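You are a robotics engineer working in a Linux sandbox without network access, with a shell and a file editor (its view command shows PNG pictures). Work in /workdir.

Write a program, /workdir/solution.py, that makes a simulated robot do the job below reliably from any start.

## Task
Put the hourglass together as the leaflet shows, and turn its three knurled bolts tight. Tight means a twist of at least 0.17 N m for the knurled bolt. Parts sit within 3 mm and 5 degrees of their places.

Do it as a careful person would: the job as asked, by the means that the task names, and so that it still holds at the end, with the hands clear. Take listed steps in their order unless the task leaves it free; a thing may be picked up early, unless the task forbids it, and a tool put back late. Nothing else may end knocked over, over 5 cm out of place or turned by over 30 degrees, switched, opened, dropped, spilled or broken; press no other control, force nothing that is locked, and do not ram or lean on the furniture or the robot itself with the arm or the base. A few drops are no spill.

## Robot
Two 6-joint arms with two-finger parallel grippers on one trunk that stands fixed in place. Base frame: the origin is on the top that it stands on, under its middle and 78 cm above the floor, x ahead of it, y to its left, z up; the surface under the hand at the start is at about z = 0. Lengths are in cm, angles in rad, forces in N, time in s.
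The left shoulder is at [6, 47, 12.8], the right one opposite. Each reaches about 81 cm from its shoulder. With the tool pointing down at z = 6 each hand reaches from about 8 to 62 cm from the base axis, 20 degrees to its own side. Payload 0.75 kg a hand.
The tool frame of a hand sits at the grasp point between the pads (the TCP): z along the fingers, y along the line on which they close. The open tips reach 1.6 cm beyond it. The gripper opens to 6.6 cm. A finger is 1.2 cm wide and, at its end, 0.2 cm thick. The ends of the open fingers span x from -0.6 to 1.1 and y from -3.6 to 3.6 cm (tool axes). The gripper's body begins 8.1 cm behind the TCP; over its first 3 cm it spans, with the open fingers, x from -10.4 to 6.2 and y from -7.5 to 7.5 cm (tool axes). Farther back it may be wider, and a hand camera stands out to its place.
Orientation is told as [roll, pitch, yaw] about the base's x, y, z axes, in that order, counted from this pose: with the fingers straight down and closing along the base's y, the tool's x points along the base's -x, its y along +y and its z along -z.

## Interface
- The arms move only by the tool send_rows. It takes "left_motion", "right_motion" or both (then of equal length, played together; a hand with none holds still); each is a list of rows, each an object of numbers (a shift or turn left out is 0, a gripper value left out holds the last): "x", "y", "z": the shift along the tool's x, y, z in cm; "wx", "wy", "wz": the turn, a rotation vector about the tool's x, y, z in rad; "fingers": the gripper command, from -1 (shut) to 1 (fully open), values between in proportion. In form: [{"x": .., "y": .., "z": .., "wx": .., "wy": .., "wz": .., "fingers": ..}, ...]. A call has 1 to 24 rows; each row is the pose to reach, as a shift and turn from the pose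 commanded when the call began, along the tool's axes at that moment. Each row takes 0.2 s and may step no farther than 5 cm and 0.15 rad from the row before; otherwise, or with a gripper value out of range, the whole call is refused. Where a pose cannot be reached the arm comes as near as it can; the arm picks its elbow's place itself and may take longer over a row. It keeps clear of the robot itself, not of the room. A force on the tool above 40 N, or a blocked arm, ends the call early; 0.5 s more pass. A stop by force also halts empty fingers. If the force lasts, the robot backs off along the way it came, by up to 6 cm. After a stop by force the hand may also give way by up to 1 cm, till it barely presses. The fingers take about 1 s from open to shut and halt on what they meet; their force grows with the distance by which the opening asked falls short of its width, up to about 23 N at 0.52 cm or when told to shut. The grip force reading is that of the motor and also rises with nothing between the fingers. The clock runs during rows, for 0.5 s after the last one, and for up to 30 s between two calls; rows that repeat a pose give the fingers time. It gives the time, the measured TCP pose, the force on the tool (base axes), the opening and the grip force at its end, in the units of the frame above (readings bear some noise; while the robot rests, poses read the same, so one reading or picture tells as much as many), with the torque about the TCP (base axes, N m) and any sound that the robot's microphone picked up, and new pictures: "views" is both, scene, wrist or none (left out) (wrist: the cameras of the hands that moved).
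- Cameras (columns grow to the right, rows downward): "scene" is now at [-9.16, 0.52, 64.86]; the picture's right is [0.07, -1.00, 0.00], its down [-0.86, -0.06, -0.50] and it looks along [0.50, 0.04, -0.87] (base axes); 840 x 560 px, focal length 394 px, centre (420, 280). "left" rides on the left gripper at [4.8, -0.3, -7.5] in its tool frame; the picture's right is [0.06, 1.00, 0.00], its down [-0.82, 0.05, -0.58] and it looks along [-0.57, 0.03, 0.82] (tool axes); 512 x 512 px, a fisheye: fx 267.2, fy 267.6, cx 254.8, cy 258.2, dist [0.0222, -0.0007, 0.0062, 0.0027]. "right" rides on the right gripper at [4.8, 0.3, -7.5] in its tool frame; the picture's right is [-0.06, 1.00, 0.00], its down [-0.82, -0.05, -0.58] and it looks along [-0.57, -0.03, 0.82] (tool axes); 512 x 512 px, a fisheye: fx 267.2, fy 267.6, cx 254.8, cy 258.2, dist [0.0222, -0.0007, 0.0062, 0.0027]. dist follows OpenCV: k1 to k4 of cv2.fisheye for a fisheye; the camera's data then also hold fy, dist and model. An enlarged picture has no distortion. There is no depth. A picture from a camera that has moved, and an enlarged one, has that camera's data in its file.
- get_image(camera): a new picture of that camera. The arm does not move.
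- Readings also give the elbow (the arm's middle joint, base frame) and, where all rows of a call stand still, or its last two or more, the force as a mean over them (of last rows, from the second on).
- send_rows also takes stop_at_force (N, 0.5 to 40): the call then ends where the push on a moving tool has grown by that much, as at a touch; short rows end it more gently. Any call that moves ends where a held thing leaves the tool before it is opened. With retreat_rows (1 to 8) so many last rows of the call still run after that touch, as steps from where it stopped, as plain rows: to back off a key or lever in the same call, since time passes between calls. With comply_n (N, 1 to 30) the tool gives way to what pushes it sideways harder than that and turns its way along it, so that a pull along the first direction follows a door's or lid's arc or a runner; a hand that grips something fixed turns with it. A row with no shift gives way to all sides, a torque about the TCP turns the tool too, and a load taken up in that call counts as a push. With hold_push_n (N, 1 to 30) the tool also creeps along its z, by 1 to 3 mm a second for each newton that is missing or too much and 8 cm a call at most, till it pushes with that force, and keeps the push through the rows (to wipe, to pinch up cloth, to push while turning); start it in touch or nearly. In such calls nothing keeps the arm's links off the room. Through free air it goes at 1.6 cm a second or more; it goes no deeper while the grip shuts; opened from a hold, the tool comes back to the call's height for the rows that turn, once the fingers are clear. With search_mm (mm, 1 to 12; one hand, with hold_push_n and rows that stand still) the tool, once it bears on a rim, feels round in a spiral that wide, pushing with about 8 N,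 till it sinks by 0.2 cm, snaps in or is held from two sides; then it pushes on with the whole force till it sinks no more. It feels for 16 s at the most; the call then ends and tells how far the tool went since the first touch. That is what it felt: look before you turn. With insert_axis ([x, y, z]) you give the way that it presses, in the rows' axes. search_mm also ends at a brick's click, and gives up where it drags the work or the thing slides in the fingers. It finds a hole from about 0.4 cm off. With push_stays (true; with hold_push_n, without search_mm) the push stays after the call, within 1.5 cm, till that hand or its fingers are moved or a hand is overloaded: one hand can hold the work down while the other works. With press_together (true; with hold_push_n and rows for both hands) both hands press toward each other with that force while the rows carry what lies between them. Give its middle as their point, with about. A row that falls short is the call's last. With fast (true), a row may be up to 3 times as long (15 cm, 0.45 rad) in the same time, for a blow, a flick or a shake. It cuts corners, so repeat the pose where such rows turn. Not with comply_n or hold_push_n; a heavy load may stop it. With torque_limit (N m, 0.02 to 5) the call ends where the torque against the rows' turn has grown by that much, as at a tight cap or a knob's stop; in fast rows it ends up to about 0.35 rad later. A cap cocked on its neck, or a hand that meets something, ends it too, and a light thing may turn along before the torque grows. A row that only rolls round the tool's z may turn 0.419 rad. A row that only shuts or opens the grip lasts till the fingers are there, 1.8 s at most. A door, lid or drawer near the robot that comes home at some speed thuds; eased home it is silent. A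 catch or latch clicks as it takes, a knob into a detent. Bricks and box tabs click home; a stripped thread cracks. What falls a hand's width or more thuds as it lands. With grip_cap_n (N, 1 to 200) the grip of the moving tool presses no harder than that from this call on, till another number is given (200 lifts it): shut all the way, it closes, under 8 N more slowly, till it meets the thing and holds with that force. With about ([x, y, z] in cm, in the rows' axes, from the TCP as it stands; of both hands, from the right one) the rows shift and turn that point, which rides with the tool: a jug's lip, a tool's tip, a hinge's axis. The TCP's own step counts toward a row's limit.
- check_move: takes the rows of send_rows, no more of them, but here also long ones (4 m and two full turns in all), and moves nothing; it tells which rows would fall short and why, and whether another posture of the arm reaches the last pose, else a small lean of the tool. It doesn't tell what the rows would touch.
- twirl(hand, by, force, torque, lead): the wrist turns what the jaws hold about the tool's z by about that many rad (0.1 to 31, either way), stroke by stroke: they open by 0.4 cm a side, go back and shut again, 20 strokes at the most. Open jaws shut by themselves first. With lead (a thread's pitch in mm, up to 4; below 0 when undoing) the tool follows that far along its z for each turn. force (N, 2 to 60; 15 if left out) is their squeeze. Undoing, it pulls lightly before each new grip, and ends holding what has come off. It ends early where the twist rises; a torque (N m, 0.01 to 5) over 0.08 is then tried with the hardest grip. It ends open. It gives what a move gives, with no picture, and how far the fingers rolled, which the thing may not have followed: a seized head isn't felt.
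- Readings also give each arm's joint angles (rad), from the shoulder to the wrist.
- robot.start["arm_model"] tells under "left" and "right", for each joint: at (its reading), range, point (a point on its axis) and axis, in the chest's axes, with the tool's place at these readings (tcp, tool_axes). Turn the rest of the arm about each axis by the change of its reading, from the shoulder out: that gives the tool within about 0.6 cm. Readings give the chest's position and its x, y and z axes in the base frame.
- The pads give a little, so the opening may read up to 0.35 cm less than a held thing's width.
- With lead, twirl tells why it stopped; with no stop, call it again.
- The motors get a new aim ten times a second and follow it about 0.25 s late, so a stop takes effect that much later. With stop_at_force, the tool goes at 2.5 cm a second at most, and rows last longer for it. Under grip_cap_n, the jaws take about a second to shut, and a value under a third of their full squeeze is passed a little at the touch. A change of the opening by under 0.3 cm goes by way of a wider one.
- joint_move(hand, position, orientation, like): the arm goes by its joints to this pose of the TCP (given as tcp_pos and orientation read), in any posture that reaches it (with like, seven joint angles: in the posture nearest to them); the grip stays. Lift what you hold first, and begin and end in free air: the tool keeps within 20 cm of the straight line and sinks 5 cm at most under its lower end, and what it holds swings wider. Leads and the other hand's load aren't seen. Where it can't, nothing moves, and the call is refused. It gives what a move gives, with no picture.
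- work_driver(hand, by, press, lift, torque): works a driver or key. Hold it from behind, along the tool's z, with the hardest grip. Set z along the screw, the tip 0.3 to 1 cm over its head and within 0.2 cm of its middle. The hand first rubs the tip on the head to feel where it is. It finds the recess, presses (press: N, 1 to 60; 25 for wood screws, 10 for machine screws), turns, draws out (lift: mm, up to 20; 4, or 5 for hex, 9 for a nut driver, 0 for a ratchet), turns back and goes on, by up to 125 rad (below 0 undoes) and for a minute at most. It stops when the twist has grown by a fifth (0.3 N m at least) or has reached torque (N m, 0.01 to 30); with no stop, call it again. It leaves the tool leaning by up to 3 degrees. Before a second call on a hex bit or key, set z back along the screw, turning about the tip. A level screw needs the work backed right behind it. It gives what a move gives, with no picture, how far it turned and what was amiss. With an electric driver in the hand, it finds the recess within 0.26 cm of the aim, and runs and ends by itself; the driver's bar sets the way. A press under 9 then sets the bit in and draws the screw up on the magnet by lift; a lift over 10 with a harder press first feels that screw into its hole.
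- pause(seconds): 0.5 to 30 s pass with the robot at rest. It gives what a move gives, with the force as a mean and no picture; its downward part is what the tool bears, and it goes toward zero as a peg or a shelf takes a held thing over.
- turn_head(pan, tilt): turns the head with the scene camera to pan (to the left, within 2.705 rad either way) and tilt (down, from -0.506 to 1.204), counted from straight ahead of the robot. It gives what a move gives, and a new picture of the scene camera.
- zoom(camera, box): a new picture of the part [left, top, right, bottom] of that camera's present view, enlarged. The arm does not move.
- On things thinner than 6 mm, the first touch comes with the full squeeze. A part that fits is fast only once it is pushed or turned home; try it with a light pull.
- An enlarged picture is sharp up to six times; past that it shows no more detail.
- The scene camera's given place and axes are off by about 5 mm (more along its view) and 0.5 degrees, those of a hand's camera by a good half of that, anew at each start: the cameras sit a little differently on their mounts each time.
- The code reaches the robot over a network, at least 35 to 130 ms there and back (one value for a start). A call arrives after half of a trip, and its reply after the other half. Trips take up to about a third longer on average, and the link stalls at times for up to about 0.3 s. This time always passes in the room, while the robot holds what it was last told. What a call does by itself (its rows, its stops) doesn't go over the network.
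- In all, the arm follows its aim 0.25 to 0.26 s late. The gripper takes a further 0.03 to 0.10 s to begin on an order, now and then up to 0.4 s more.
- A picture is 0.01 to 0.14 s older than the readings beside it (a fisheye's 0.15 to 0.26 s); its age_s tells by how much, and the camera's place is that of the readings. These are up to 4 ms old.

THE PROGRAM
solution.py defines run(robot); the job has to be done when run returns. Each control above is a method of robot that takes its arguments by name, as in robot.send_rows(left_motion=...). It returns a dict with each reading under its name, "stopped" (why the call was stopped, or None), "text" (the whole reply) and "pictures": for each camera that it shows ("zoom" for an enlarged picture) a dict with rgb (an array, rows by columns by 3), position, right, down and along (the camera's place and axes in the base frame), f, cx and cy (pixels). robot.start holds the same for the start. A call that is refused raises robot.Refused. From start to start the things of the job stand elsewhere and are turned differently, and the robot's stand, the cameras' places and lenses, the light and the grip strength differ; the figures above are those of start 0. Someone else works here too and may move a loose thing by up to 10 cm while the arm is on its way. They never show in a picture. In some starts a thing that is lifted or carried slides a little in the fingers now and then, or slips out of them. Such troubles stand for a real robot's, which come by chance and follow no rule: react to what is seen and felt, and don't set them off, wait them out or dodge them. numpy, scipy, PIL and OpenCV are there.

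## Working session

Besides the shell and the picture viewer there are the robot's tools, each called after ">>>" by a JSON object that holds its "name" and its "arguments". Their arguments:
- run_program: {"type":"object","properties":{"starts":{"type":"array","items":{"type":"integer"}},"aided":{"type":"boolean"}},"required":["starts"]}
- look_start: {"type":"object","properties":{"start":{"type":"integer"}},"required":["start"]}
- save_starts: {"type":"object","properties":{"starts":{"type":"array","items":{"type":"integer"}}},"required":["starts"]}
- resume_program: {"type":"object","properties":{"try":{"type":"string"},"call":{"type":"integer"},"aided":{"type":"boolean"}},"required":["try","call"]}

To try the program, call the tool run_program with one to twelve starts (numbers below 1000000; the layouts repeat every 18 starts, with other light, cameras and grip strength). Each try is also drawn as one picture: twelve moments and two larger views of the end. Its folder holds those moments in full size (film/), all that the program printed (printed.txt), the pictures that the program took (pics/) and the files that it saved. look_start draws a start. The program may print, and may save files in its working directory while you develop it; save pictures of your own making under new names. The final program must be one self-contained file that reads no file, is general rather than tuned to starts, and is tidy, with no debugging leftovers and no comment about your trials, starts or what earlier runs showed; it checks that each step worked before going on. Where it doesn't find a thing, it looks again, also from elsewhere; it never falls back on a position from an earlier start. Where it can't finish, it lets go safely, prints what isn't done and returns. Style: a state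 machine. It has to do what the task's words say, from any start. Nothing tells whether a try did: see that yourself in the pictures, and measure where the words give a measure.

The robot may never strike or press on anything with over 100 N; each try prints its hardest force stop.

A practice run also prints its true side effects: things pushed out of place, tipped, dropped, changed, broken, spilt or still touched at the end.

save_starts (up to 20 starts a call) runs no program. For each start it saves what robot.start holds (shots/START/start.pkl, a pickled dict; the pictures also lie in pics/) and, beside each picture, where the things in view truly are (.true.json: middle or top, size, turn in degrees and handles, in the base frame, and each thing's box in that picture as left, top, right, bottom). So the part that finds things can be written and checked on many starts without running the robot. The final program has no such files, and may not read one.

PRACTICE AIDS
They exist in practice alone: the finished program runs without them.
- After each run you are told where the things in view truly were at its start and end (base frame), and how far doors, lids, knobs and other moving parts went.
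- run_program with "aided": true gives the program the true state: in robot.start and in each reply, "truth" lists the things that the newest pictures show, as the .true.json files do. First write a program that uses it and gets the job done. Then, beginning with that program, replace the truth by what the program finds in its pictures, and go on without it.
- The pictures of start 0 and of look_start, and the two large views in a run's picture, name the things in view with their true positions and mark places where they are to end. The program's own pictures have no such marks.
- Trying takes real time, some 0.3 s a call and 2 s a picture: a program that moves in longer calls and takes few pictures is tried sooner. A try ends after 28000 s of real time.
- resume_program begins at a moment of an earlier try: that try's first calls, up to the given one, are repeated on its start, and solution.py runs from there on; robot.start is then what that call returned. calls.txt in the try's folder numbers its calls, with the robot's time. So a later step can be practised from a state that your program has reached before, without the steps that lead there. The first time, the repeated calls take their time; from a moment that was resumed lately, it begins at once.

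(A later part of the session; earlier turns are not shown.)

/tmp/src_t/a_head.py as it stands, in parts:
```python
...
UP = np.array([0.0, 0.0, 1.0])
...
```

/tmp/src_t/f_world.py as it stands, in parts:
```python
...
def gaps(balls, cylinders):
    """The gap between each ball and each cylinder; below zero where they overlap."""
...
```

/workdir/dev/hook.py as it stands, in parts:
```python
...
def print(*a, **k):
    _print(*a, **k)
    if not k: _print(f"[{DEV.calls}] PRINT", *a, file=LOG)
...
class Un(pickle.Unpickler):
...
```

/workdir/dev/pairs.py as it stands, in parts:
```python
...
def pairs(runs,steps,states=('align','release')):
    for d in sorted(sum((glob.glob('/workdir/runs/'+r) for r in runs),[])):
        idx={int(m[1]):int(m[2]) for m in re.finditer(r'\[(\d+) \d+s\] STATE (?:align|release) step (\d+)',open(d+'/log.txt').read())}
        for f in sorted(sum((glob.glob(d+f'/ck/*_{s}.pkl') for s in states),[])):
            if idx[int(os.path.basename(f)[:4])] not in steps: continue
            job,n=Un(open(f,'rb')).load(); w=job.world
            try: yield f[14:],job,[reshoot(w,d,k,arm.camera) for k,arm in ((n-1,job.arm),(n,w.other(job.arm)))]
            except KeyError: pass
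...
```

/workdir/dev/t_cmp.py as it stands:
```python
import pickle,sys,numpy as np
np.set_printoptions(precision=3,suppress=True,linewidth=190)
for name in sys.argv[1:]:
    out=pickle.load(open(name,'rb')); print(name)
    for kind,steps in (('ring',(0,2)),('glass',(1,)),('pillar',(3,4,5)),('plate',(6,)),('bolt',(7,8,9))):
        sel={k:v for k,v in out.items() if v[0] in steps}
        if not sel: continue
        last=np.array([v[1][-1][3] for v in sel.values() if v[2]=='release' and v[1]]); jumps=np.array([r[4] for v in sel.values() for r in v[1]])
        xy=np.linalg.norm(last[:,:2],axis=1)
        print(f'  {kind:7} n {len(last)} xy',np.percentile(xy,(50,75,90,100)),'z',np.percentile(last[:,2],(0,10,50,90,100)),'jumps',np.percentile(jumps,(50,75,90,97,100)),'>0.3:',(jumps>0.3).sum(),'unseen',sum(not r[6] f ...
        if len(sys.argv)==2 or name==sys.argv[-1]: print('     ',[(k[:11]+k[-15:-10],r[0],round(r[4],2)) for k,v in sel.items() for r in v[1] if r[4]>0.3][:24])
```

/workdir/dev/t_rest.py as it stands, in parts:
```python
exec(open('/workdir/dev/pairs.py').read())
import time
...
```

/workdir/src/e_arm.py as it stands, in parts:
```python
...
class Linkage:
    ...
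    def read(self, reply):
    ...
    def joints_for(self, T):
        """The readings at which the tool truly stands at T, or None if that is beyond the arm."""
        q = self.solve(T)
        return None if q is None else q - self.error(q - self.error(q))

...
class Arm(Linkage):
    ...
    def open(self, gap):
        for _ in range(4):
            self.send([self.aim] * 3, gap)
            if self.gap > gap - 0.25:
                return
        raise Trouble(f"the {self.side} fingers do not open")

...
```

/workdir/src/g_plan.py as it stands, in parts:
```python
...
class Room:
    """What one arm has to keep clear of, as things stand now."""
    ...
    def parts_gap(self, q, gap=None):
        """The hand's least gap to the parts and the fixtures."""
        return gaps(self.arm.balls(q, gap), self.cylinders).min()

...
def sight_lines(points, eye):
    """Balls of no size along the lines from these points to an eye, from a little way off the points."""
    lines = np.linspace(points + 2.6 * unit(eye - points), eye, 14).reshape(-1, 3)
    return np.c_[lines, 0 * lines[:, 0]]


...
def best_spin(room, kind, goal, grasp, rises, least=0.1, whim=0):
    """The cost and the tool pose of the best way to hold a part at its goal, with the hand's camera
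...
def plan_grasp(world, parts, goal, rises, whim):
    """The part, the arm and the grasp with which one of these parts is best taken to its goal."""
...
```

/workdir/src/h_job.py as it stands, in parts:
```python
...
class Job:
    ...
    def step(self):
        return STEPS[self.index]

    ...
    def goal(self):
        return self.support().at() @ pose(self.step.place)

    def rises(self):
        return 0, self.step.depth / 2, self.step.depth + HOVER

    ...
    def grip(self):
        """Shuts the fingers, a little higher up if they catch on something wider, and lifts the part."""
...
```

```bash
cd /workdir; python3 dev/t_cmp.py /tmp/b_a.pkl /tmp/n_a.pkl; cat > dev/t_plan.py <<'E'
"""which grasps the planner picks now, at the choose checkpoints"""
exec(open('/workdir/dev/pairs.py').read())
import time
for f in sorted(sum((glob.glob('/workdir/runs/'+a) for a in sys.argv[2:]),[])):
    job,n=Un(open(f,'rb')).load(); w=job.world
    if None not in job.fitted or job.fitted.index(None) not in eval(sys.argv[1]) or (job.arm and job.arm.load): continue
    job.index=job.fitted.index(None); t=time.time()
    loose=[p for p in w.parts if p.kind is job.step.kind and p.known and p not in job.fitted]
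    part,arm,grasp=plan_grasp(w,loose,job.goal(),job.rises(),0); room=Room(w,arm,[part])
    c,T=best_spin(room,part.kind,job.goal(),grasp,job.rises(),-0.05); eye=(T@arm.camera.mount)[:3,3]+UP*job.step.depth
    print(f[14:37],job.index,arm.side,'cost %.1f'%c,'sight %.1f'%gaps(sight_lines(job.goal()[None,:3,3]+UP*job.step.depth,eye),room.cylinders).min(),'clear %.1f'%room.parts_gap(arm.joints_for(T),part.kind.grip.width+1.2),'q',arm.joints_for(T).round(2),'%.1fs'%(time.time()-t))
E
OMP_NUM_THREADS=1 python3 dev/t_plan.py "(3,4,5)" '024_start3*/ck/*choose.pkl' '024_start2[058]/ck/*choose.pkl'
```

```text
/tmp/b_a.pkl
  glass   n 20 xy [0.11  0.12  0.122 0.136] z [-0.041 -0.04  -0.031 -0.012  0.002] jumps [0.01  0.043 0.12  0.227 0.266] >0.3: 0 unseen 0
  pillar  n 57 xy [0.05  0.068 0.197 0.535] z [-0.418 -0.067  0.003  0.03   0.12 ] jumps [0.026 0.078 0.332 0.925 1.696] >0.3: 35 unseen 0
/tmp/n_a.pkl
  glass   n 20 xy [0.111 0.12  0.122 0.134] z [-0.042 -0.042 -0.03  -0.013  0.005] jumps [0.01  0.038 0.12  0.212 0.266] >0.3: 0 unseen 0
      []
  pillar  n 57 xy [0.057 0.088 0.138 0.227] z [-0.088 -0.01   0.012  0.037  0.253] jumps [0.023 0.059 0.166 0.474 1.533] >0.3: 20 unseen 2
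      [('023_start10/0270', 273, 0.32), ('023_start3//0171', 176, 0.37), ('023_start4//0246', 287, 1.46), ('023_start4//0246', 299, 0.87), ('023_start4//0392', 408, 0.52), ('023_start6//0213', 236, 0.42), ('024_start20/0271', 321, 0.38), ('024_start22/0214', 232, 0.39), ('024_start22/0214', 251, 0.4), ('024_start22/0214', 254, 0.51), ('024_start22/0214', 262, 1.53), ('024_start22/0214', 273, 0.48), ('024_start22/0384', 438, 0.87), ('024_start23/0248', 264, 0.56), ('024_start23/0248', 284, 0.81), ('024_start23/0248', 292, 1.14), ('024_start25/0275', 294, 0.39), ('024_start29/0288', 315, 0.41), ('024_start32/0211', 230, 0.35), ('024_start34/0224', 271, 0.31)]
024_start20/ck/0159_cho 3 left cost 5.7 sight 2.3 clear 0.5 q [ 1.01  0.75  0.82  0.47  1.27 -0.99] 0.5s
024_start20/ck/0209_cho 4 left cost 0.1 sight 2.3 clear 1.6 q [1.25 0.35 1.5  0.03 0.75 0.08] 0.4s
024_start20/ck/0251_cho 5 left cost 9.7 sight -1.7 clear 0.6 q [ 1.16  0.8   0.73  0.42  1.25 -0.84] 0.2s
024_start25/ck/0208_cho 3 left cost 2.2 sight 2.4 clear 1.5 q [ 1.07  0.63  1.    0.33  1.48 -1.52] 0.6s
024_start25/ck/0256_cho 4 left cost 0.2 sight 2.4 clear 1.5 q [ 1.38  0.26  1.59 -0.17  0.93  0.45] 0.5s
024_start25/ck/0298_cho 5 left cost 6.7 sight -1.4 clear 1.1 q [ 1.26  0.56  1.12  0.17  1.14 -0.56] 0.2s
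024_start28/ck/0154_cho 3 left cost 2.0 sight 2.4 clear 1.5 q [ 1.03  0.6   1.05  0.3   1.44 -1.5 ] 0.5s
024_start28/ck/0192_cho 4 left cost 0.3 sight 2.4 clear 1.5 q [ 1.36  0.29  1.56 -0.23  0.98  0.51] 0.4s
024_start28/ck/0231_cho 5 left cost 6.8 sight -1.4 clear 1.0 q [ 1.22  0.57  1.1   0.12  1.15 -0.52] 0.2s
024_start31/ck/0162_cho 3 left cost 5.1 sight 2.3 clear 0.9 q [ 0.94  0.82  0.69  0.48  1.5  -1.34] 0.6s
024_start31/ck/0201_cho 4 left cost 0.5 sight 2.3 clear 1.4 q [ 1.27  0.36  1.48 -0.21  0.81  0.4 ] 0.3s
024_start31/ck/0250_cho 5 left cost 8.8 sight -1.6 clear 0.7 q [ 1.13  0.72  0.87  0.3   1.13 -0.69] 0.2s
024_start32/ck/0154_cho 3 left cost 1.4 sight 2.3 clear 1.5 q [ 0.94  0.5   1.26  0.46  1.32 -1.51] 0.6s
024_start32/ck/0193_cho 4 left cost 0.6 sight 2.4 clear 1.4 q [ 1.36  0.31  1.52 -0.29  1.06  0.7 ] 0.7s
024_start32/ck/0234_cho 5 left cost 6.7 sight -1.4 clear 1.1 q [ 1.2   0.55  1.12  0.07  1.15 -0.38] 0.2s
024_start33/ck/0153_cho 3 left cost 2.9 sight 2.4 clear 1.4 q [ 0.92  0.69  0.87  0.37  1.76 -1.95] 0.6s
024_start33/ck/0196_cho 4 left cost 0.0 sight 2.4 clear 1.8 q [1.13 0.09 1.82 0.05 0.91 0.06] 0.5s
024_start33/ck/0240_cho 5 left cost 2.9 sight 2.4 clear 1.5 q [ 1.32  0.7   0.86 -0.26  1.76  2.06] 0.3s
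024_start34/ck/0157_cho 3 right cost 1.3 sight 2.3 clear 1.5 q [ 0.78  0.43  1.36  0.49  1.54 -2.01] 0.6s
024_start34/ck/0205_cho 4 left cost 0.1 sight 2.3 clear 1.8 q [ 1.26  0.35  1.49 -0.06  0.76  0.11] 0.5s
024_start34/ck/0275_cho 5 left cost 7.1 sight 2.3 clear -0.0 q [ 1.41  0.73  0.84 -0.36  1.17  0.82] 0.2s
024_start35/ck/0174_cho 3 left cost 5.2 sight 2.3 clear 0.5 q [ 0.9   0.68  0.95  0.41  1.37 -1.33] 0.3s
024_start35/ck/0212_cho 4 left cost 0.1 sight 2.4 clear 1.8 q [ 1.15  0.3   1.54 -0.1   0.96  0.03] 0.4s
024_start35/ck/0250_cho 5 left cost 5.8 sight 2.3 clear 0.5 q [ 1.37  0.74  0.85 -0.57  1.44  1.33] 0.2s
```

```bash
cd /workdir; ls; wc -l src/*.py; ls /tmp/*.pkl; ps aux | grep python | head
```

```text
dev
pics
runs
shots
solution.py
src
start0
   111 src/a_head.py
   163 src/b_shapes.py
   236 src/c_fit.py
    75 src/c_kinds.py
   134 src/d_belief.py
   304 src/e_arm.py
   305 src/f_world.py
   269 src/g_plan.py
   542 src/h_job.py
  2139 total
/tmp/b_a.pkl
/tmp/b_b.pkl
/tmp/err.pkl
/tmp/g.pkl
/tmp/n_a.pkl
agent     7907  0.0  0.0   4320  2660 ?        S    05:05   0:00 grep python
```

```bash
cd /workdir; cat src/g_plan.py src/h_job.py
```

```text
# ---------------------------------------------------------------------------- planning moves

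class Room:
    """What one arm has to keep clear of, as things stand now."""

    def __init__(self, world, arm, ignore=()):
        self.world, self.arm = world, arm
        parts = [p for p in world.parts if p.known and p not in ignore and p is not arm.load]
        self.cylinders = np.vstack([FIXTURES] + [p.cylinders() for p in parts])
        self.partner, self.load = world.other(arm).balls(), None
        if arm.load is not None:
            balls = arm.load.balls()
            self.load = np.c_[apply(inverse(arm.at()), balls[:, :3]), balls[:, 3]]

    def parts_gap(self, q, gap=None):
        """The hand's least gap to the parts and the fixtures."""
        return gaps(self.arm.balls(q, gap), self.cylinders).min()

    def gap(self, q, gap=None):
        """The least gap of the arm and its load to anything at all."""
        balls = self.arm.balls(q, gap)
        if self.load is not None:
            balls = np.vstack([balls, np.c_[apply(self.arm.at(q=q), self.load[:, :3]), self.load[:, 3]]])
        return min(gaps(balls, self.cylinders).min(), (balls[:, 2] - balls[:, 3]).min(),
                   self.world.clutter_gap(balls), ball_gap(balls, self.partner) - 2.5)

    def route(self, goal, gap=None):
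        """The shortest clear way to the readings goal. A load is carried as low as it can be."""
        arm, gap = self.arm, max(self.arm.gap, gap or 0)
        point = TIP if self.load is None else (inverse(arm.at()) @ arm.load.at())[:3, 3]
        start, end = apply(arm.at(), point), apply(arm.at(q=goal), point)
        ends, across = (self.gap(arm.q, gap), self.gap(goal, gap)), unit(np.cross(end - start, UP))
        if ball_gap(arm.balls(goal, gap), self.partner) < 4:
            return None
        ways, low = [()], min(start[2], end[2])
        for rise, aside, inset in itertools.product((0, 2, 4, 7, 10, 13, 17, 21, 26), (0, -6, 6, -12, 12, -19, 19),
                                                    (0, 0.15, 0.35)):
            vias = [start + inset * (end - start), end + inset * (start - end)]
            ways.append([np.r_[via[:2], low + rise] + aside * across for via in vias])

        def cost(vias):
            corners = np.array([start, *vias, end])
            height = corners[:, 2].max() * (0 if self.load is None else 3)
            return np.linalg.norm(np.diff(corners, axis=0), axis=1).sum() + height

        for margin in (2.5, 1.2):
            for vias in sorted(ways, key=cost):
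                if self.passes(vias, start, end, ends, margin):
                    path = arm.line(goal, vias, point)
                    if path is not None and all(self.clears(q, gap, point, start, end, ends, margin) for q in path):
                        return path
        return None

    def passes(self, vias, start, end, ends, margin):
        """A quick test of the leading point alone."""
        corners = np.array([start, *vias, end])
        P = np.linspace(corners[:-1], corners[1:], 10).reshape(-1, 3)
        return (gaps(np.c_[P, 0 * P[:, 0]], self.cylinders).min(1) > self.needed(P, start, end, ends, margin)).all()

    def clears(self, q, gap, point, start, end, ends, margin):
        return self.gap(q, gap) > self.needed(apply(self.arm.at(q=q), point), start, end, ends, margin)

    @staticmethod
    def needed(P, start, end, ends, margin):
        """The gap to keep: the margin, or less close to a start or an end that is narrow itself."""
        near = [gap + 0.2 * np.linalg.norm(P - at, axis=-1) for gap, at in zip(ends, (start, end))]
        return np.minimum(np.minimum(*near), margin) - 0.3


def try_travel(world, arm, goal, gap=None):
    """Takes an arm to the readings goal if there is a clear way, and tells whether there was."""
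    if arm.adrift and Room(world, arm).gap(arm.q) > 0.5:
        arm.jump(arm.q)
    path = None if goal is None else Room(world, arm).route(goal, gap)
    if path is not None:
        arm.follow(path, gap)
    return path is not None


def travel(world, arm, goal, gap=None):
    """Takes an arm to the readings goal by a clear way; the other arm makes room if it has to."""
    partner = world.other(arm)
    if not (try_travel(world, arm, goal, gap)
            or (try_travel(world, partner, partner.home) and try_travel(world, arm, goal, gap))):
        raise Trouble(f"no clear way for the {arm.side} arm")


def withdraw(world, arm, distance):
    """Draws the open fingers up or back from what stands between them."""
    room, T, options = Room(world, arm), arm.at(), []
    for way, tilt, share in itertools.product((UP, unit(UP - T[:3, 2]), -T[:3, 2]), (0, 0.15, -0.15, 0.3), (1, 0.6)):
        goal = arm.joints_for(shifted(T @ pose(TIP, rot_y(-tilt)) @ pose(-TIP), way * distance * share))
        path = arm.line(goal, pace=0.9) if arm.leeway(goal) > 0.03 else None
        if path is not None:
            clear = np.array([room.gap(q) for q in path])
            options.append((np.minimum(clear, 2).mean() + 3 * min(clear.min(), 0.5) - abs(tilt) + share, path))
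    if not options:
        raise Trouble(f"the {arm.side} arm cannot draw back")
    arm.follow(max(options, key=lambda option: option[0])[1])


def draw_out(world, arm, least):
    """Takes a hand out from among the parts until it has this gap to them; a load goes straight up."""
    for _ in range(6 if arm.load is not None else 2):
        if Room(world, arm).gap(arm.q) > least:
            return
        if arm.load is None:
            withdraw(world, arm, 4)
        else:
            arm.glide(shifted(arm.at(), 3 * UP), (inverse(arm.at()) @ arm.load.at())[:3, 3], pace=0.6, free=False)


def go_home(world, arm):
    draw_out(world, arm, 1.2)
    if arm.adrift or np.abs(arm.q - arm.home).max() > 0.1:
        travel(world, arm, arm.home)


def bearing(arm, point):
    return math.atan2(point[1] - arm.shoulder[1], point[0] - arm.shoulder[0])


def facing(arm, point, turn, elevation, distance, roll=0.0):
    """Readings at which the hand's camera looks past the fingertips at a point, turned from its bearing."""
    R = tool_axes(bearing(arm, point) + turn, math.pi / 2 - elevation - 0.25) @ rot_z(roll)
    eye = point - distance * R @ rot_y(-0.25)[:, 2]
    return arm.joints_for(pose(eye - R @ arm.camera.mount[:3, 3], R))


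def sight_lines(points, eye):
    """Balls of no size along the lines from these points to an eye, from a little way off the points."""
    lines = np.linspace(points + 2.6 * unit(eye - points), eye, 14).reshape(-1, 3)
    return np.c_[lines, 0 * lines[:, 0]]


def vantages(world, arm, points, camera):
    """Readings from which an arm sees these points well, and from another side than the camera; the best first."""
    room, middle, worker = Room(world, arm), points.mean(0), world.other(arm)
    theirs = unit((camera.at()[:3, 3] - middle) * (1, 1, 0))
    blocking = np.vstack([FIXTURES] + [p.cylinders() for p in world.parts[1:] if p.known and p is not worker.load])
    hand, options = worker.balls(), []
    for view in itertools.product(np.linspace(-1.5, 1.5, 13), (0.2, 0.35, 0.5, 0.7, 0.9), (21, 26, 32)):
        q = facing(arm, middle, *view)
        if arm.leeway(q) < 0.1:
            continue
        eye = arm.camera.at(q=q)[:3, 3]
        lines = sight_lines(points, eye)
        free = min(gaps(lines, blocking).min(), ball_gap(lines, hand), world.clutter_gap(lines) + 0.5)
        cost = (3 * (unit(eye - middle) @ theirs) ** 2 + view[1] + view[2] / 15 + 2 * max(1 - free, 0)
                + 0.5 * np.abs(q - arm.q).max())
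        options.append((cost, q))
    for _, q in sorted(options, key=lambda option: option[0]):
        if room.gap(q, 6.6) > 3 and ball_gap(arm.balls(q, 6.6), hand) > 7:
            yield q


def post_watcher(world, arm, points, camera):
    """Sends an arm to watch these points from another side than the camera, if there is a place and a way."""
    return any(try_travel(world, arm, q, 6.6) for q in itertools.islice(vantages(world, arm, points, camera), 4))


def grasps(part):
    """Poses of the tool that hold a part, in the part's frame, with their pitch. A lying part is held askew."""
    kind, tilt = part.kind, lean(part.at())
    pitches = kind.grip.pitches * (tilt < 0.9) + (0.75, 0.95, 1.15) * (tilt > 0.2)
    turns = [(a, 0) for a in np.linspace(0, 2 * math.pi, 24, False)] if kind.turned else \
        list(itertools.product((0, THIRD, -THIRD), (0, math.pi)))
    for pitch, (about_part, about_grip) in itertools.product(pitches, turns):
        s = math.sin(pitch)
        hold = pose(kind.grip.point + UP * 0.5 * s, tool_axes(about_grip, pitch)) @ pose(UP * 0.7 * s * s - TIP)
        yield pitch, pose(R=rot_z(about_part)) @ hold


def hover_over(part, grasp):
    """How far the tool must rise from this grasp to be well above the part."""
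    balls = part.balls()
    return (balls[:, 2] + balls[:, 3]).max() - apply(part.at() @ grasp, TIP)[2] + 2.5


def awkwardness(room, T, rises, gap, least=0.1):
    """How poor the tool pose T is, with these rises above it; infinite if it will not do at all."""
    arm = room.arm
    path = [arm.joints_for(shifted(T, UP * rise)) for rise in rises]
    leeway = min(arm.leeway(q) for q in path)
    if leeway < max(0.5 * least + 0.04, 0.02):
        return math.inf
    balls = arm.balls(path[0], gap)
    clear = min(room.parts_gap(q, gap) for q in path)
    if clear < least or (balls[:, 2] - balls[:, 3]).min() < -0.1:
        return math.inf
    body = gaps(balls[-len(BODY_BALLS) - 6:], room.cylinders).min()
    return (3 * max(1.5 - clear, 0) + max(3 - body, 0) + max(1.5 - room.world.clutter_gap(balls), 0)
            + 10 * max(0.2 - leeway, 0) + 0.25 * abs(path[0][5]) + 0.5 * abs(path[0][3]) + 2 * max(0.6 - path[0][4], 0)
            + 3 * max(1.45 - path[-1][2], 0) + 10 * max(path[0][2] - 2.45, 0))


def best_spin(room, kind, goal, grasp, rises, least=0.1, whim=0):
    """The cost and the tool pose of the best way to hold a part at its goal, with the hand's camera
    seeing it go in; whim varies the choice."""
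    options, foot = [], goal[None, :3, 3] + UP * 2 * rises[1]
    for a in np.linspace(0, 2 * math.pi, 24 if kind.turned else 3, False):
        T = goal @ pose(R=rot_z(a)) @ grasp
        eye = (T @ room.arm.camera.mount)[:3, 3] + UP * 2 * rises[1]
        blind = ramp(gaps(sight_lines(foot, eye), room.cylinders).min(), 0.8, -0.2)
        cost = awkwardness(room, T, rises, kind.grip.width + 1.2, least)
        options.append((cost + 4 * blind + whim * room.world.chance.random(), T))
    return min(options, key=lambda option: option[0])


def plan_grasp(world, parts, goal, rises, whim):
    """The part, the arm and the grasp with which one of these parts is best taken to its goal."""
    best, kind = (math.inf, None), parts[0].kind
    for arm in world.arms:
        placing = {}
        for part in parts:
            room, bias = Room(world, arm, [part]), 1.5 * whim * world.chance.random()
            for pitch, grasp in grasps(part):
                hover = max(hover_over(part, grasp), kind.grip.rise)
                cost = awkwardness(room, part.at() @ grasp, (0, hover), kind.grip.opening)
                cost += bias + whim * world.chance.random()
                if cost < best[0]:
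                    key = pitch if kind.turned else grasp.tobytes()
                    if key not in placing:
                        placing[key] = best_spin(room, kind, goal, grasp, rises, -0.05)[0]
                    cost += placing[key] + 0.02 * norm(part.middle() - goal[:3, 3])
                    best = min(best, (cost, (part, arm, grasp)), key=lambda option: option[0])
    if best[1] is None:
        raise Trouble(f"no way to take the {kind.name} to its place")
    return best[1]


def plan_rest(world, arm):
    """The tool pose that sets the held part on a free spot of the table.

    A slender part is laid on its side, as flat as the hand allows.
    """
    room, part = Room(world, arm), arm.load
    kind, grasp = part.kind, inverse(part.at()) @ arm.at()
    spin = rot_z(-math.atan2(grasp[1, 2], grasp[0, 2]))
    for tilt in (1.5, 1.35, 1.2, 1.0, 0.7) if kind.level else (0,):
        options = []
        for x, y, turn in itertools.product(range(14, 50, 5), range(-33, 38, 5), np.linspace(0, 2 * math.pi, 12, False)):
            R = rot_z(turn) @ rot_y(tilt) @ spin
            balls = np.c_[kind.balls[:, :3] @ R.T, kind.balls[:, 3]]
            spot = (x, y, (balls[:, 3] - balls[:, 2]).max())
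            balls[:, :3] += spot
            if min(gaps(balls, room.cylinders).min(), world.clutter_gap(balls)) > 2:
                T = pose(spot, R) @ grasp
                options.append((awkwardness(room, T, (0, 3), kind.grip.opening), T))
        cost, T = min(options, key=lambda option: option[0], default=(math.inf, None))
        if cost < math.inf:
            return T
    raise Trouble(f"no free spot for the {kind.name}")


def over_head(arm, head, rise, pitch):
    return pose(head + rise * UP, tool_axes(bearing(arm, head), pitch))


def plan_turning(world, head):
    """The arm and the tool's pitch for turning a bolt from above; the tool leans only if it must."""
    options = []
    for arm, pitch in itertools.product(world.arms, (0, 0.025, 0.05, 0.08, 0.12)):
        leeway = min(arm.leeway(arm.joints_for(over_head(arm, head, *stop))) for stop in (HEAD_HOVER, (0.4, pitch)))
        if leeway > 0.03:
            options.append((40 * pitch - leeway, arm, pitch))
    if not options:
        raise Trouble("no way to turn the bolt")
    return min(options, key=lambda option: option[0])[1:]


# ---------------------------------------------------------------------------- the job

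# One step of the leaflet: the kind of part, the step whose part guides it (None: the base), its place
# on that part, how deep it goes in, and how far off centre it may be when it does.
Step = namedtuple("Step", "name kind on place depth slack")
STEPS = ([Step("lower ring", RING, None, UP * 1.8, 0.7, 0.08), Step("sand glass", GLASS, None, UP * 2.4, 1.1, 0.08),
          Step("upper ring", RING, 1, UP * 10.1, 1.1, 0.08)]
         + [Step(f"pillar {k + 1}", PILLAR, None, seat + UP * 1.8, 0.7, 0.08) for k, seat in enumerate(SEATS)]
         + [Step("top plate", PLATE, None, UP * 14.2, 0.7, 0.08)]
         + [Step(f"bolt {k + 1}", BOLT, 3 + k, UP * 0, 13.1, 0.08) for k in range(3)])
HOVER = 2.0

# Where the hand cameras look from (turn, elevation, distance, roll), and for each new search the
# head's pan and how far from the base the hands look.
VIEWS = ((0, 0.95, 41, 0), (0.7, 0.8, 42, 0), (0, 1.15, 33, 0.9), (0, 1.15, 33, -0.9), (-0.7, 0.8, 42, 0),
         (0, 0.65, 46, 0))
SEARCHES = ((0.0, (0, 0, 0)), (0.35, (-4, 14, 0)), (-0.35, (8, -10, 0)), (0.0, (14, 10, 0)))

# The bolts: how far they screw down, how far the hand follows for each rad, how far they surely turn freely,
# the wrist's roll either way, and the twists that tell a seated head, that are enough, and that are ample
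< truncated lines 292-493 >
...   return "grip"

    def grip(self):
        """Shuts the fingers, a little higher up if they catch on something wider, and lifts the part."""
        world, arm, part, grip = self.world, self.arm, self.part, self.part.kind.grip
        if not arm.shut(part.kind):
            arm.open(grip.opening)
            arm.settle(shifted(part.at() @ self.grasp, 0.25 * UP), within=0.08)
            if not arm.shut(part.kind):
                raise Trouble(f"the fingers did not close on the {part.kind.name}")
        part.put(part.at(), [0.12, 0.12, 0.1, 0.03, 0.03, 0.01 if part.kind.turned else 0.04], LOOSE, arm, grip.point)
        arm.load = part
        arm.glide(shifted(arm.at(), UP * (grip.rise + 0.3)), self.foot(), pace=0.8)
        draw_out(world, arm, -0.3)
        return "carry"

    def carry(self):
        world, arm, part = self.world, self.arm, self.part
        if not world.look([arm.camera], [part])[0]:
            world.belief.loosen(part.name, [0.5, 0.5, 0.8, 0.2, 0.2, 0.1])
            if not world.look([arm.camera], [part])[0]:
                raise Trouble(f"the {part.kind.name} is not to be seen in the hand")
        self.glance()
        cost, T = best_spin(Room(world, arm), part.kind, self.goal(), inverse(part.at()) @ arm.at(), self.rises(),
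                            -0.3, self.setbacks)
        if cost == math.inf:
            raise Trouble(f"no way to hold the {part.kind.name} at its place")
        travel(world, arm, arm.joints_for(shifted(T, UP * self.rises()[-1])))
        post_watcher(world, world.other(arm), self.mouth(), arm.camera)
        self.watch_surely()
        self.pecks = 0
        return "align"

    def align(self):
        """Stands the part upright, a little above its place."""
        for _ in range(3):
            self.arm.settle(self.tool_for(self.step.depth + 1.1), self.foot(), 0.2, pace=0.7)
            self.watch_surely()
            if lean(self.miss()) < 0.045 and self.off_centre() < 5:
                break
        return "centre"

    def centre(self):
        """Inches down to just above the mouth, until the part is seen to be over its middle."""
        seen = False
        for _ in range(14):
            if self.arm.presses():
                return "peck"
            if not (self.off_centre() < 1 and 0 < self.height() < 0.35):
                self.arm.inch(self.tool_for(self.step.depth + max(self.height() - 0.4, 0.2)), self.foot())
                seen = False
            elif seen:
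                break
            else:
                self.watch_surely(close=True)
                seen = True
        return "enter"

    def enter(self):
        """Lowers the part by small steps, so that it barely presses if it meets the rim."""
        stalls = 0
        for _ in range(8):
            before = self.height()
            if before > 0.05 and self.off_centre() > 2:
                self.arm.inch(self.tool_for(self.step.depth + before), self.foot())
                continue
            self.arm.inch(self.tool_for(self.step.depth + before - 0.25), self.foot())
            stalls += 0.1 > self.height() > before - 0.05
            if self.height() < -0.35 or stalls == 2 or self.arm.presses():
                break
        self.watch_surely(close=True, push=0.05)
        return "peck" if self.height() > -0.27 else "feed" if self.part.kind is BOLT else "insert"

    def peck(self):
        """Lifts the part straight off the rim for another try; now and then it is watched from a new side."""
        arm, watcher, self.pecks = self.arm, self.world.other(self.arm), self.pecks + 1
        if self.pecks > MOST_PECKS:
            raise Trouble(f"the {self.part.kind.name} does not go in")
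        on_rim = -0.8 < self.height() < 0.1 and lean(self.miss()) < 0.05
        arm.ease()
        if not on_rim:
            arm.glide(shifted(arm.at(), UP * max(0.9 - self.height(), 0.8)), self.foot(), pace=0.6, free=False)
        for _ in range(5):
            if self.height() < 0.1:
                arm.inch(shifted(arm.at(), 0.3 * UP), self.foot())
        if self.pecks % 4 == 0:
            post_watcher(self.world, watcher, self.mouth(), watcher.camera)
        self.watch_surely(close=on_rim and self.pecks % 4 > 0, push=0.05)
        return "centre" if lean(self.miss()) < 0.05 else "align"

    def lower(self, height, within):
        """Takes the part down to this height over its seat, and tells whether it got there."""
        arm, T = self.arm, self.tool_for(height)
        if arm.leeway(arm.joints_for(T)) < 0.015:
            return False
        arm.glide(T, self.foot(), pace=0.5, free=height > 1)
        for _ in range(3):
            if self.miss()[2, 3] > height + within and arm.force[2] < 7:
                arm.inch(shifted(arm.at(), -0.2 * UP), self.foot())
        return self.miss()[2, 3] < height + 0.6

    def insert(self):
        self.lower(0, 0.05)
        self.watch(push=0.05)
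        return "release" if self.miss()[2, 3] < 0.28 else "peck"

    def feed(self):
        """Lets a bolt down its pillar by stages, to a little above its seat."""
        for stages in ((11.6, 8.8, 6.0, 3.2), (0.6,)):
            sunk = all(self.lower(height, 0.4) for height in stages)
            self.watch(push=0.2)
            if not sunk:
                break
        return "release" if self.miss()[2, 3] < 3.5 else "peck"

    def release(self):
        world, arm, part = self.world, self.arm, self.part
        arm.ease()
        T, arm.load = part.at(), None
        arm.open(part.kind.grip.width + 1.2)
        part.put(self.goal() @ pose(R=self.upright()), [0.06, 0.06, 0.15, 0.02, 0.02, 0.01], LOOSE, self.support())
        withdraw(world, arm, hover_over(part, inverse(T) @ arm.at()))
        self.watch_surely(push=0.2 if part.kind is BOLT else 0.05)
        if not self.in_place():
            raise Trouble(f"the {part.kind.name} does not sit in its place")
        return "accept"

    def accept(self):
        """From now on the part is held by its place."""
        kind = self.part.kind
        tilt = 0.004 if kind is PILLAR else 0.002
        freedom = (0.15, 0.15, 0, 0, 0, 0.03) if kind is PLATE else (0, 0, 0.2 * (kind is BOLT), 0.015, 0.015, 0)
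        self.part.put(self.goal() @ pose(R=self.upright()), [0.03, 0.03, 0.04, tilt, tilt, 0.01], freedom, self.support())
        self.fitted[self.index], self.setbacks, self.searches = self.part, 0, 0
        return "choose"

    # ------------------------------------------------------------------------ tightening the bolts

    def choose_bolt(self):
        loose = [i for i, step in enumerate(STEPS) if step.kind is BOLT and i not in self.tight]
        if not loose:
            return "inspect"
        self.index, self.part, self.strokes = loose[0], self.fitted[loose[0]], 0
        self.arm, self.pitch = plan_turning(self.world, self.head())
        return "reach_head"

    def reach_head(self):
        world, arm = self.world, self.arm
        go_home(world, world.other(arm))
        travel(world, arm, arm.joints_for(over_head(arm, self.head(), *HEAD_HOVER)), BOLT.grip.opening)
        for rise, pitch in (HEAD_HOVER, (0, self.pitch)):
            self.watch_head()
            arm.settle(over_head(arm, self.head(), rise, pitch), UP, 0.25)
        self.twists, self.drags = [], []
        return "spin"

    def head(self):
        """The point of the bolt's axis at which the tool turns it, with the fingertips just clear of the plate."""
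        return apply(self.part.at(), UP * (HEAD_GRIP - self.miss()[2, 3]))

    def watch_head(self):
        """Finds the bolt's head and the work under it, which may have slid on the table."""
        world, frame = self.world, self.frame()
        world.sway(frame, 0.05)
        for slid in (0.25, 1.5, 4):
            world.belief.loosen(world.base.name, np.multiply(SLIDING, slid))
            if any(world.look([self.arm.camera], [frame[-1], world.base, self.part, *frame[:-1]])[:3:2]):
                return
        raise Trouble("the bolt's head is not to be seen")

    def centre_on_head(self, point):
        """Brings this point of the tool onto the bolt's axis."""
        arm = self.arm
        for _ in range(3):
            self.watch_head()
            T = pose(self.head(), arm.at()[:3, :3]) @ pose(-point)
            if (np.abs((inverse(T) @ arm.at())[:3, 3]) < (0.12, 0.15, 0.22)).all():
                return
            arm.settle(T, UP, 0.1)

    def roll_back(self, roll):
        """Turns the open fingers back to this roll, after raising them if they have sunk close to the plate."""
        arm = self.arm
        for _ in range(3):
            if arm.at()[2, 3] < self.head()[2] - 0.25:
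                arm.inch(shifted(arm.at(), 0.25 * UP), UP)
        arm.roll(-roll - arm.sign * arm.aim[5])

    def take_head(self, roll, point):
        """Rolls the wrist back and grips the head anew, leaning on it so that the thread draws the hand along.

        Gives the twist that the wrist's friction takes.
        """
        arm, self.strokes = self.arm, self.strokes + 1
        if self.strokes > MOST_STROKES:
            raise Trouble("the bolt does not get tight")
        self.roll_back(roll)
        self.drags.append(abs(arm.torque[2]))
        self.centre_on_head(point)
        if not arm.shut(BOLT):
            raise Trouble("the fingers did not close on the bolt's head")
        arm.ease(0.6)
        return np.median(self.drags)

    def leave_head(self, turned_along):
        """Opens the fingers. The bolt has sunk, and the base may have turned with it by about this angle."""
        self.arm.open(BOLT.grip.width + 1.2)
        base, belief = self.world.base, self.world.belief
        seat = apply(inverse(base.at()), self.part.middle())
        belief.loosen(self.part.name, [0, 0, 0.07, 0, 0, 0])
        belief.stir({base.name: turned_along * np.r_[np.cross(seat, UP), UP]})

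    def spin(self):
        """One long stroke while the bolt runs free; it goes by smaller steps toward the seat."""
        arm, friction = self.arm, self.take_head(SWING, np.array([0.12, 0, 0]))
        left, twists = 2 * SWING, [0.0, 0.0]
        while left > 0.01 and min(twists[-2:]) < SEATED and twists[-1] < 1.6 * SEATED:
            angle = min(left, SWING if self.turned[self.index] + SWING < FREE_TURN else 0.3)
            arm.roll(angle, LEAD)
            twists.append(arm.torque[2] - friction)
            left, self.turned[self.index] = left - angle, self.turned[self.index] + angle
        seated = twists[-1] > SEATED
        self.leave_head(0.08 * seated)
        self.twists = []
        return "tighten" if seated else "spin"

    def tighten(self):
        """One short stroke by small steps, with the head in the middle of the pads, until they slip on it."""
        point = TIP * (0.85, 0, 0)
        arm, friction, twists = self.arm, self.take_head(0.5, point), []
        while len(twists) < 6 and max(twists, default=0) < AMPLE and sum(t > ENOUGH for t in twists) < 3:
            arm.wring(0.125, point)
            twists.append(arm.torque[2] - friction)
        self.leave_head(0.12)
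        self.twists.append(max(twists))
        return "spin" if max(twists) < SEATED else "judge"

    def judge(self):
        """A bolt is tight when it has held against two strokes with enough twist and its head is down."""
        arm, twists = self.arm, self.twists
        self.watch_head()
        held = len(twists) > 1 and min(twists[-2:]) > 0.75 * ENOUGH and max(twists[-3:]) > ENOUGH
        if not (held or twists[-1] > AMPLE) or self.miss()[2, 3] > -THREAD / 2:
            return "tighten"
        self.tight[self.index], self.setbacks = max(twists[-3:]), 0
        self.roll_back(0.0)
        withdraw(self.world, arm, 4)
        return "choose_bolt"

    # ------------------------------------------------------------------------ setbacks and the end

    def recover(self):
        """Takes stock of the hands and clears the view, to look everything over anew."""
        for arm in self.world.arms:
            if not arm.holds():
                if arm.load is not None:
                    self.lose(arm)
                if arm.gap < 6:
                    arm.open(self.part.kind.grip.opening)
        for arm in sorted(self.world.arms, key=lambda arm: arm is not self.arm):
            go_home(self.world, arm)
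        return "find_base"

    def lose(self, arm):
        """A part has left the fingers. If it was over its place, it is looked for there first."""
        part, arm.load = arm.load, None
        near = norm(self.miss()[:2, 3]) < 2.5
        part.put(self.goal() @ pose(R=self.upright()), [0.3, 0.3, 0.3, 0.08, 0.08, 0.05], LOOSE, pivot=part.kind.middle)
        part.known, part.fallen = near, True

    def set_down(self):
        """Lays the held part on a free spot of the table."""
        world, arm, part = self.world, self.arm, self.part
        T = plan_rest(world, arm)
        travel(world, arm, arm.joints_for(shifted(T, 3 * UP)))
        arm.glide(T, pace=0.6, free=False)
        arm.ease()
        part.put(part.at(), LOOSE, LOOSE, pivot=part.kind.middle)
        arm.load, part.fallen, part.showing = None, True, 0.0
        arm.open(part.kind.grip.opening)
        return "recover" if self.setbacks < MOST_SETBACKS else "give_up"

    def give_up(self):
        for arm in self.world.arms:
            if arm.holds():
                return "set_down"
            arm.load = None
            arm.open(float(np.clip(arm.gap, 4.8, 6.6)))
            go_home(self.world, arm)
        return "report"

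    def inspect(self):
        """With the hands clear, a last look at the whole work."""
        world = self.world
        for arm in sorted(world.arms, key=lambda arm: arm is not self.arm):
            go_home(world, arm)
        world.belief.loosen(world.base.name, np.multiply(SLIDING, 0.3))
        shots = [world.shoot(world.scene, np.vstack([part.balls() for part in world.parts]))]
        for arm in world.arms:
            post_watcher(world, arm, world.base.middle() + np.outer([7, 12], UP), world.other(arm).camera)
            shots.append(world.shoot(arm.camera))
            go_home(world, arm)
        for shot in shots:
            world.study(world.base, shot)
        for self.index, self.part in enumerate(self.fitted):
            if not (world.confirm(self.part, shots, possible) and self.in_place()):
                print(f"the last look does not show the {self.step.name} in its place")
        return "report"

    def report(self):
        undone = [f"the {step.name} is not in place" for step, part in zip(STEPS, self.fitted) if part is None]
        undone += [f"{step.name} is not tight" for i, step in enumerate(STEPS) if step.kind is BOLT and i not in self.tight]
        twists = ", ".join(f"{twist:.2f}" for twist in self.tight.values())
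        print("not done: " + "; ".join(undone) if undone else f"done; the bolts took {twists} N m")
        return None


def run(robot):
    Job(robot).run()
```

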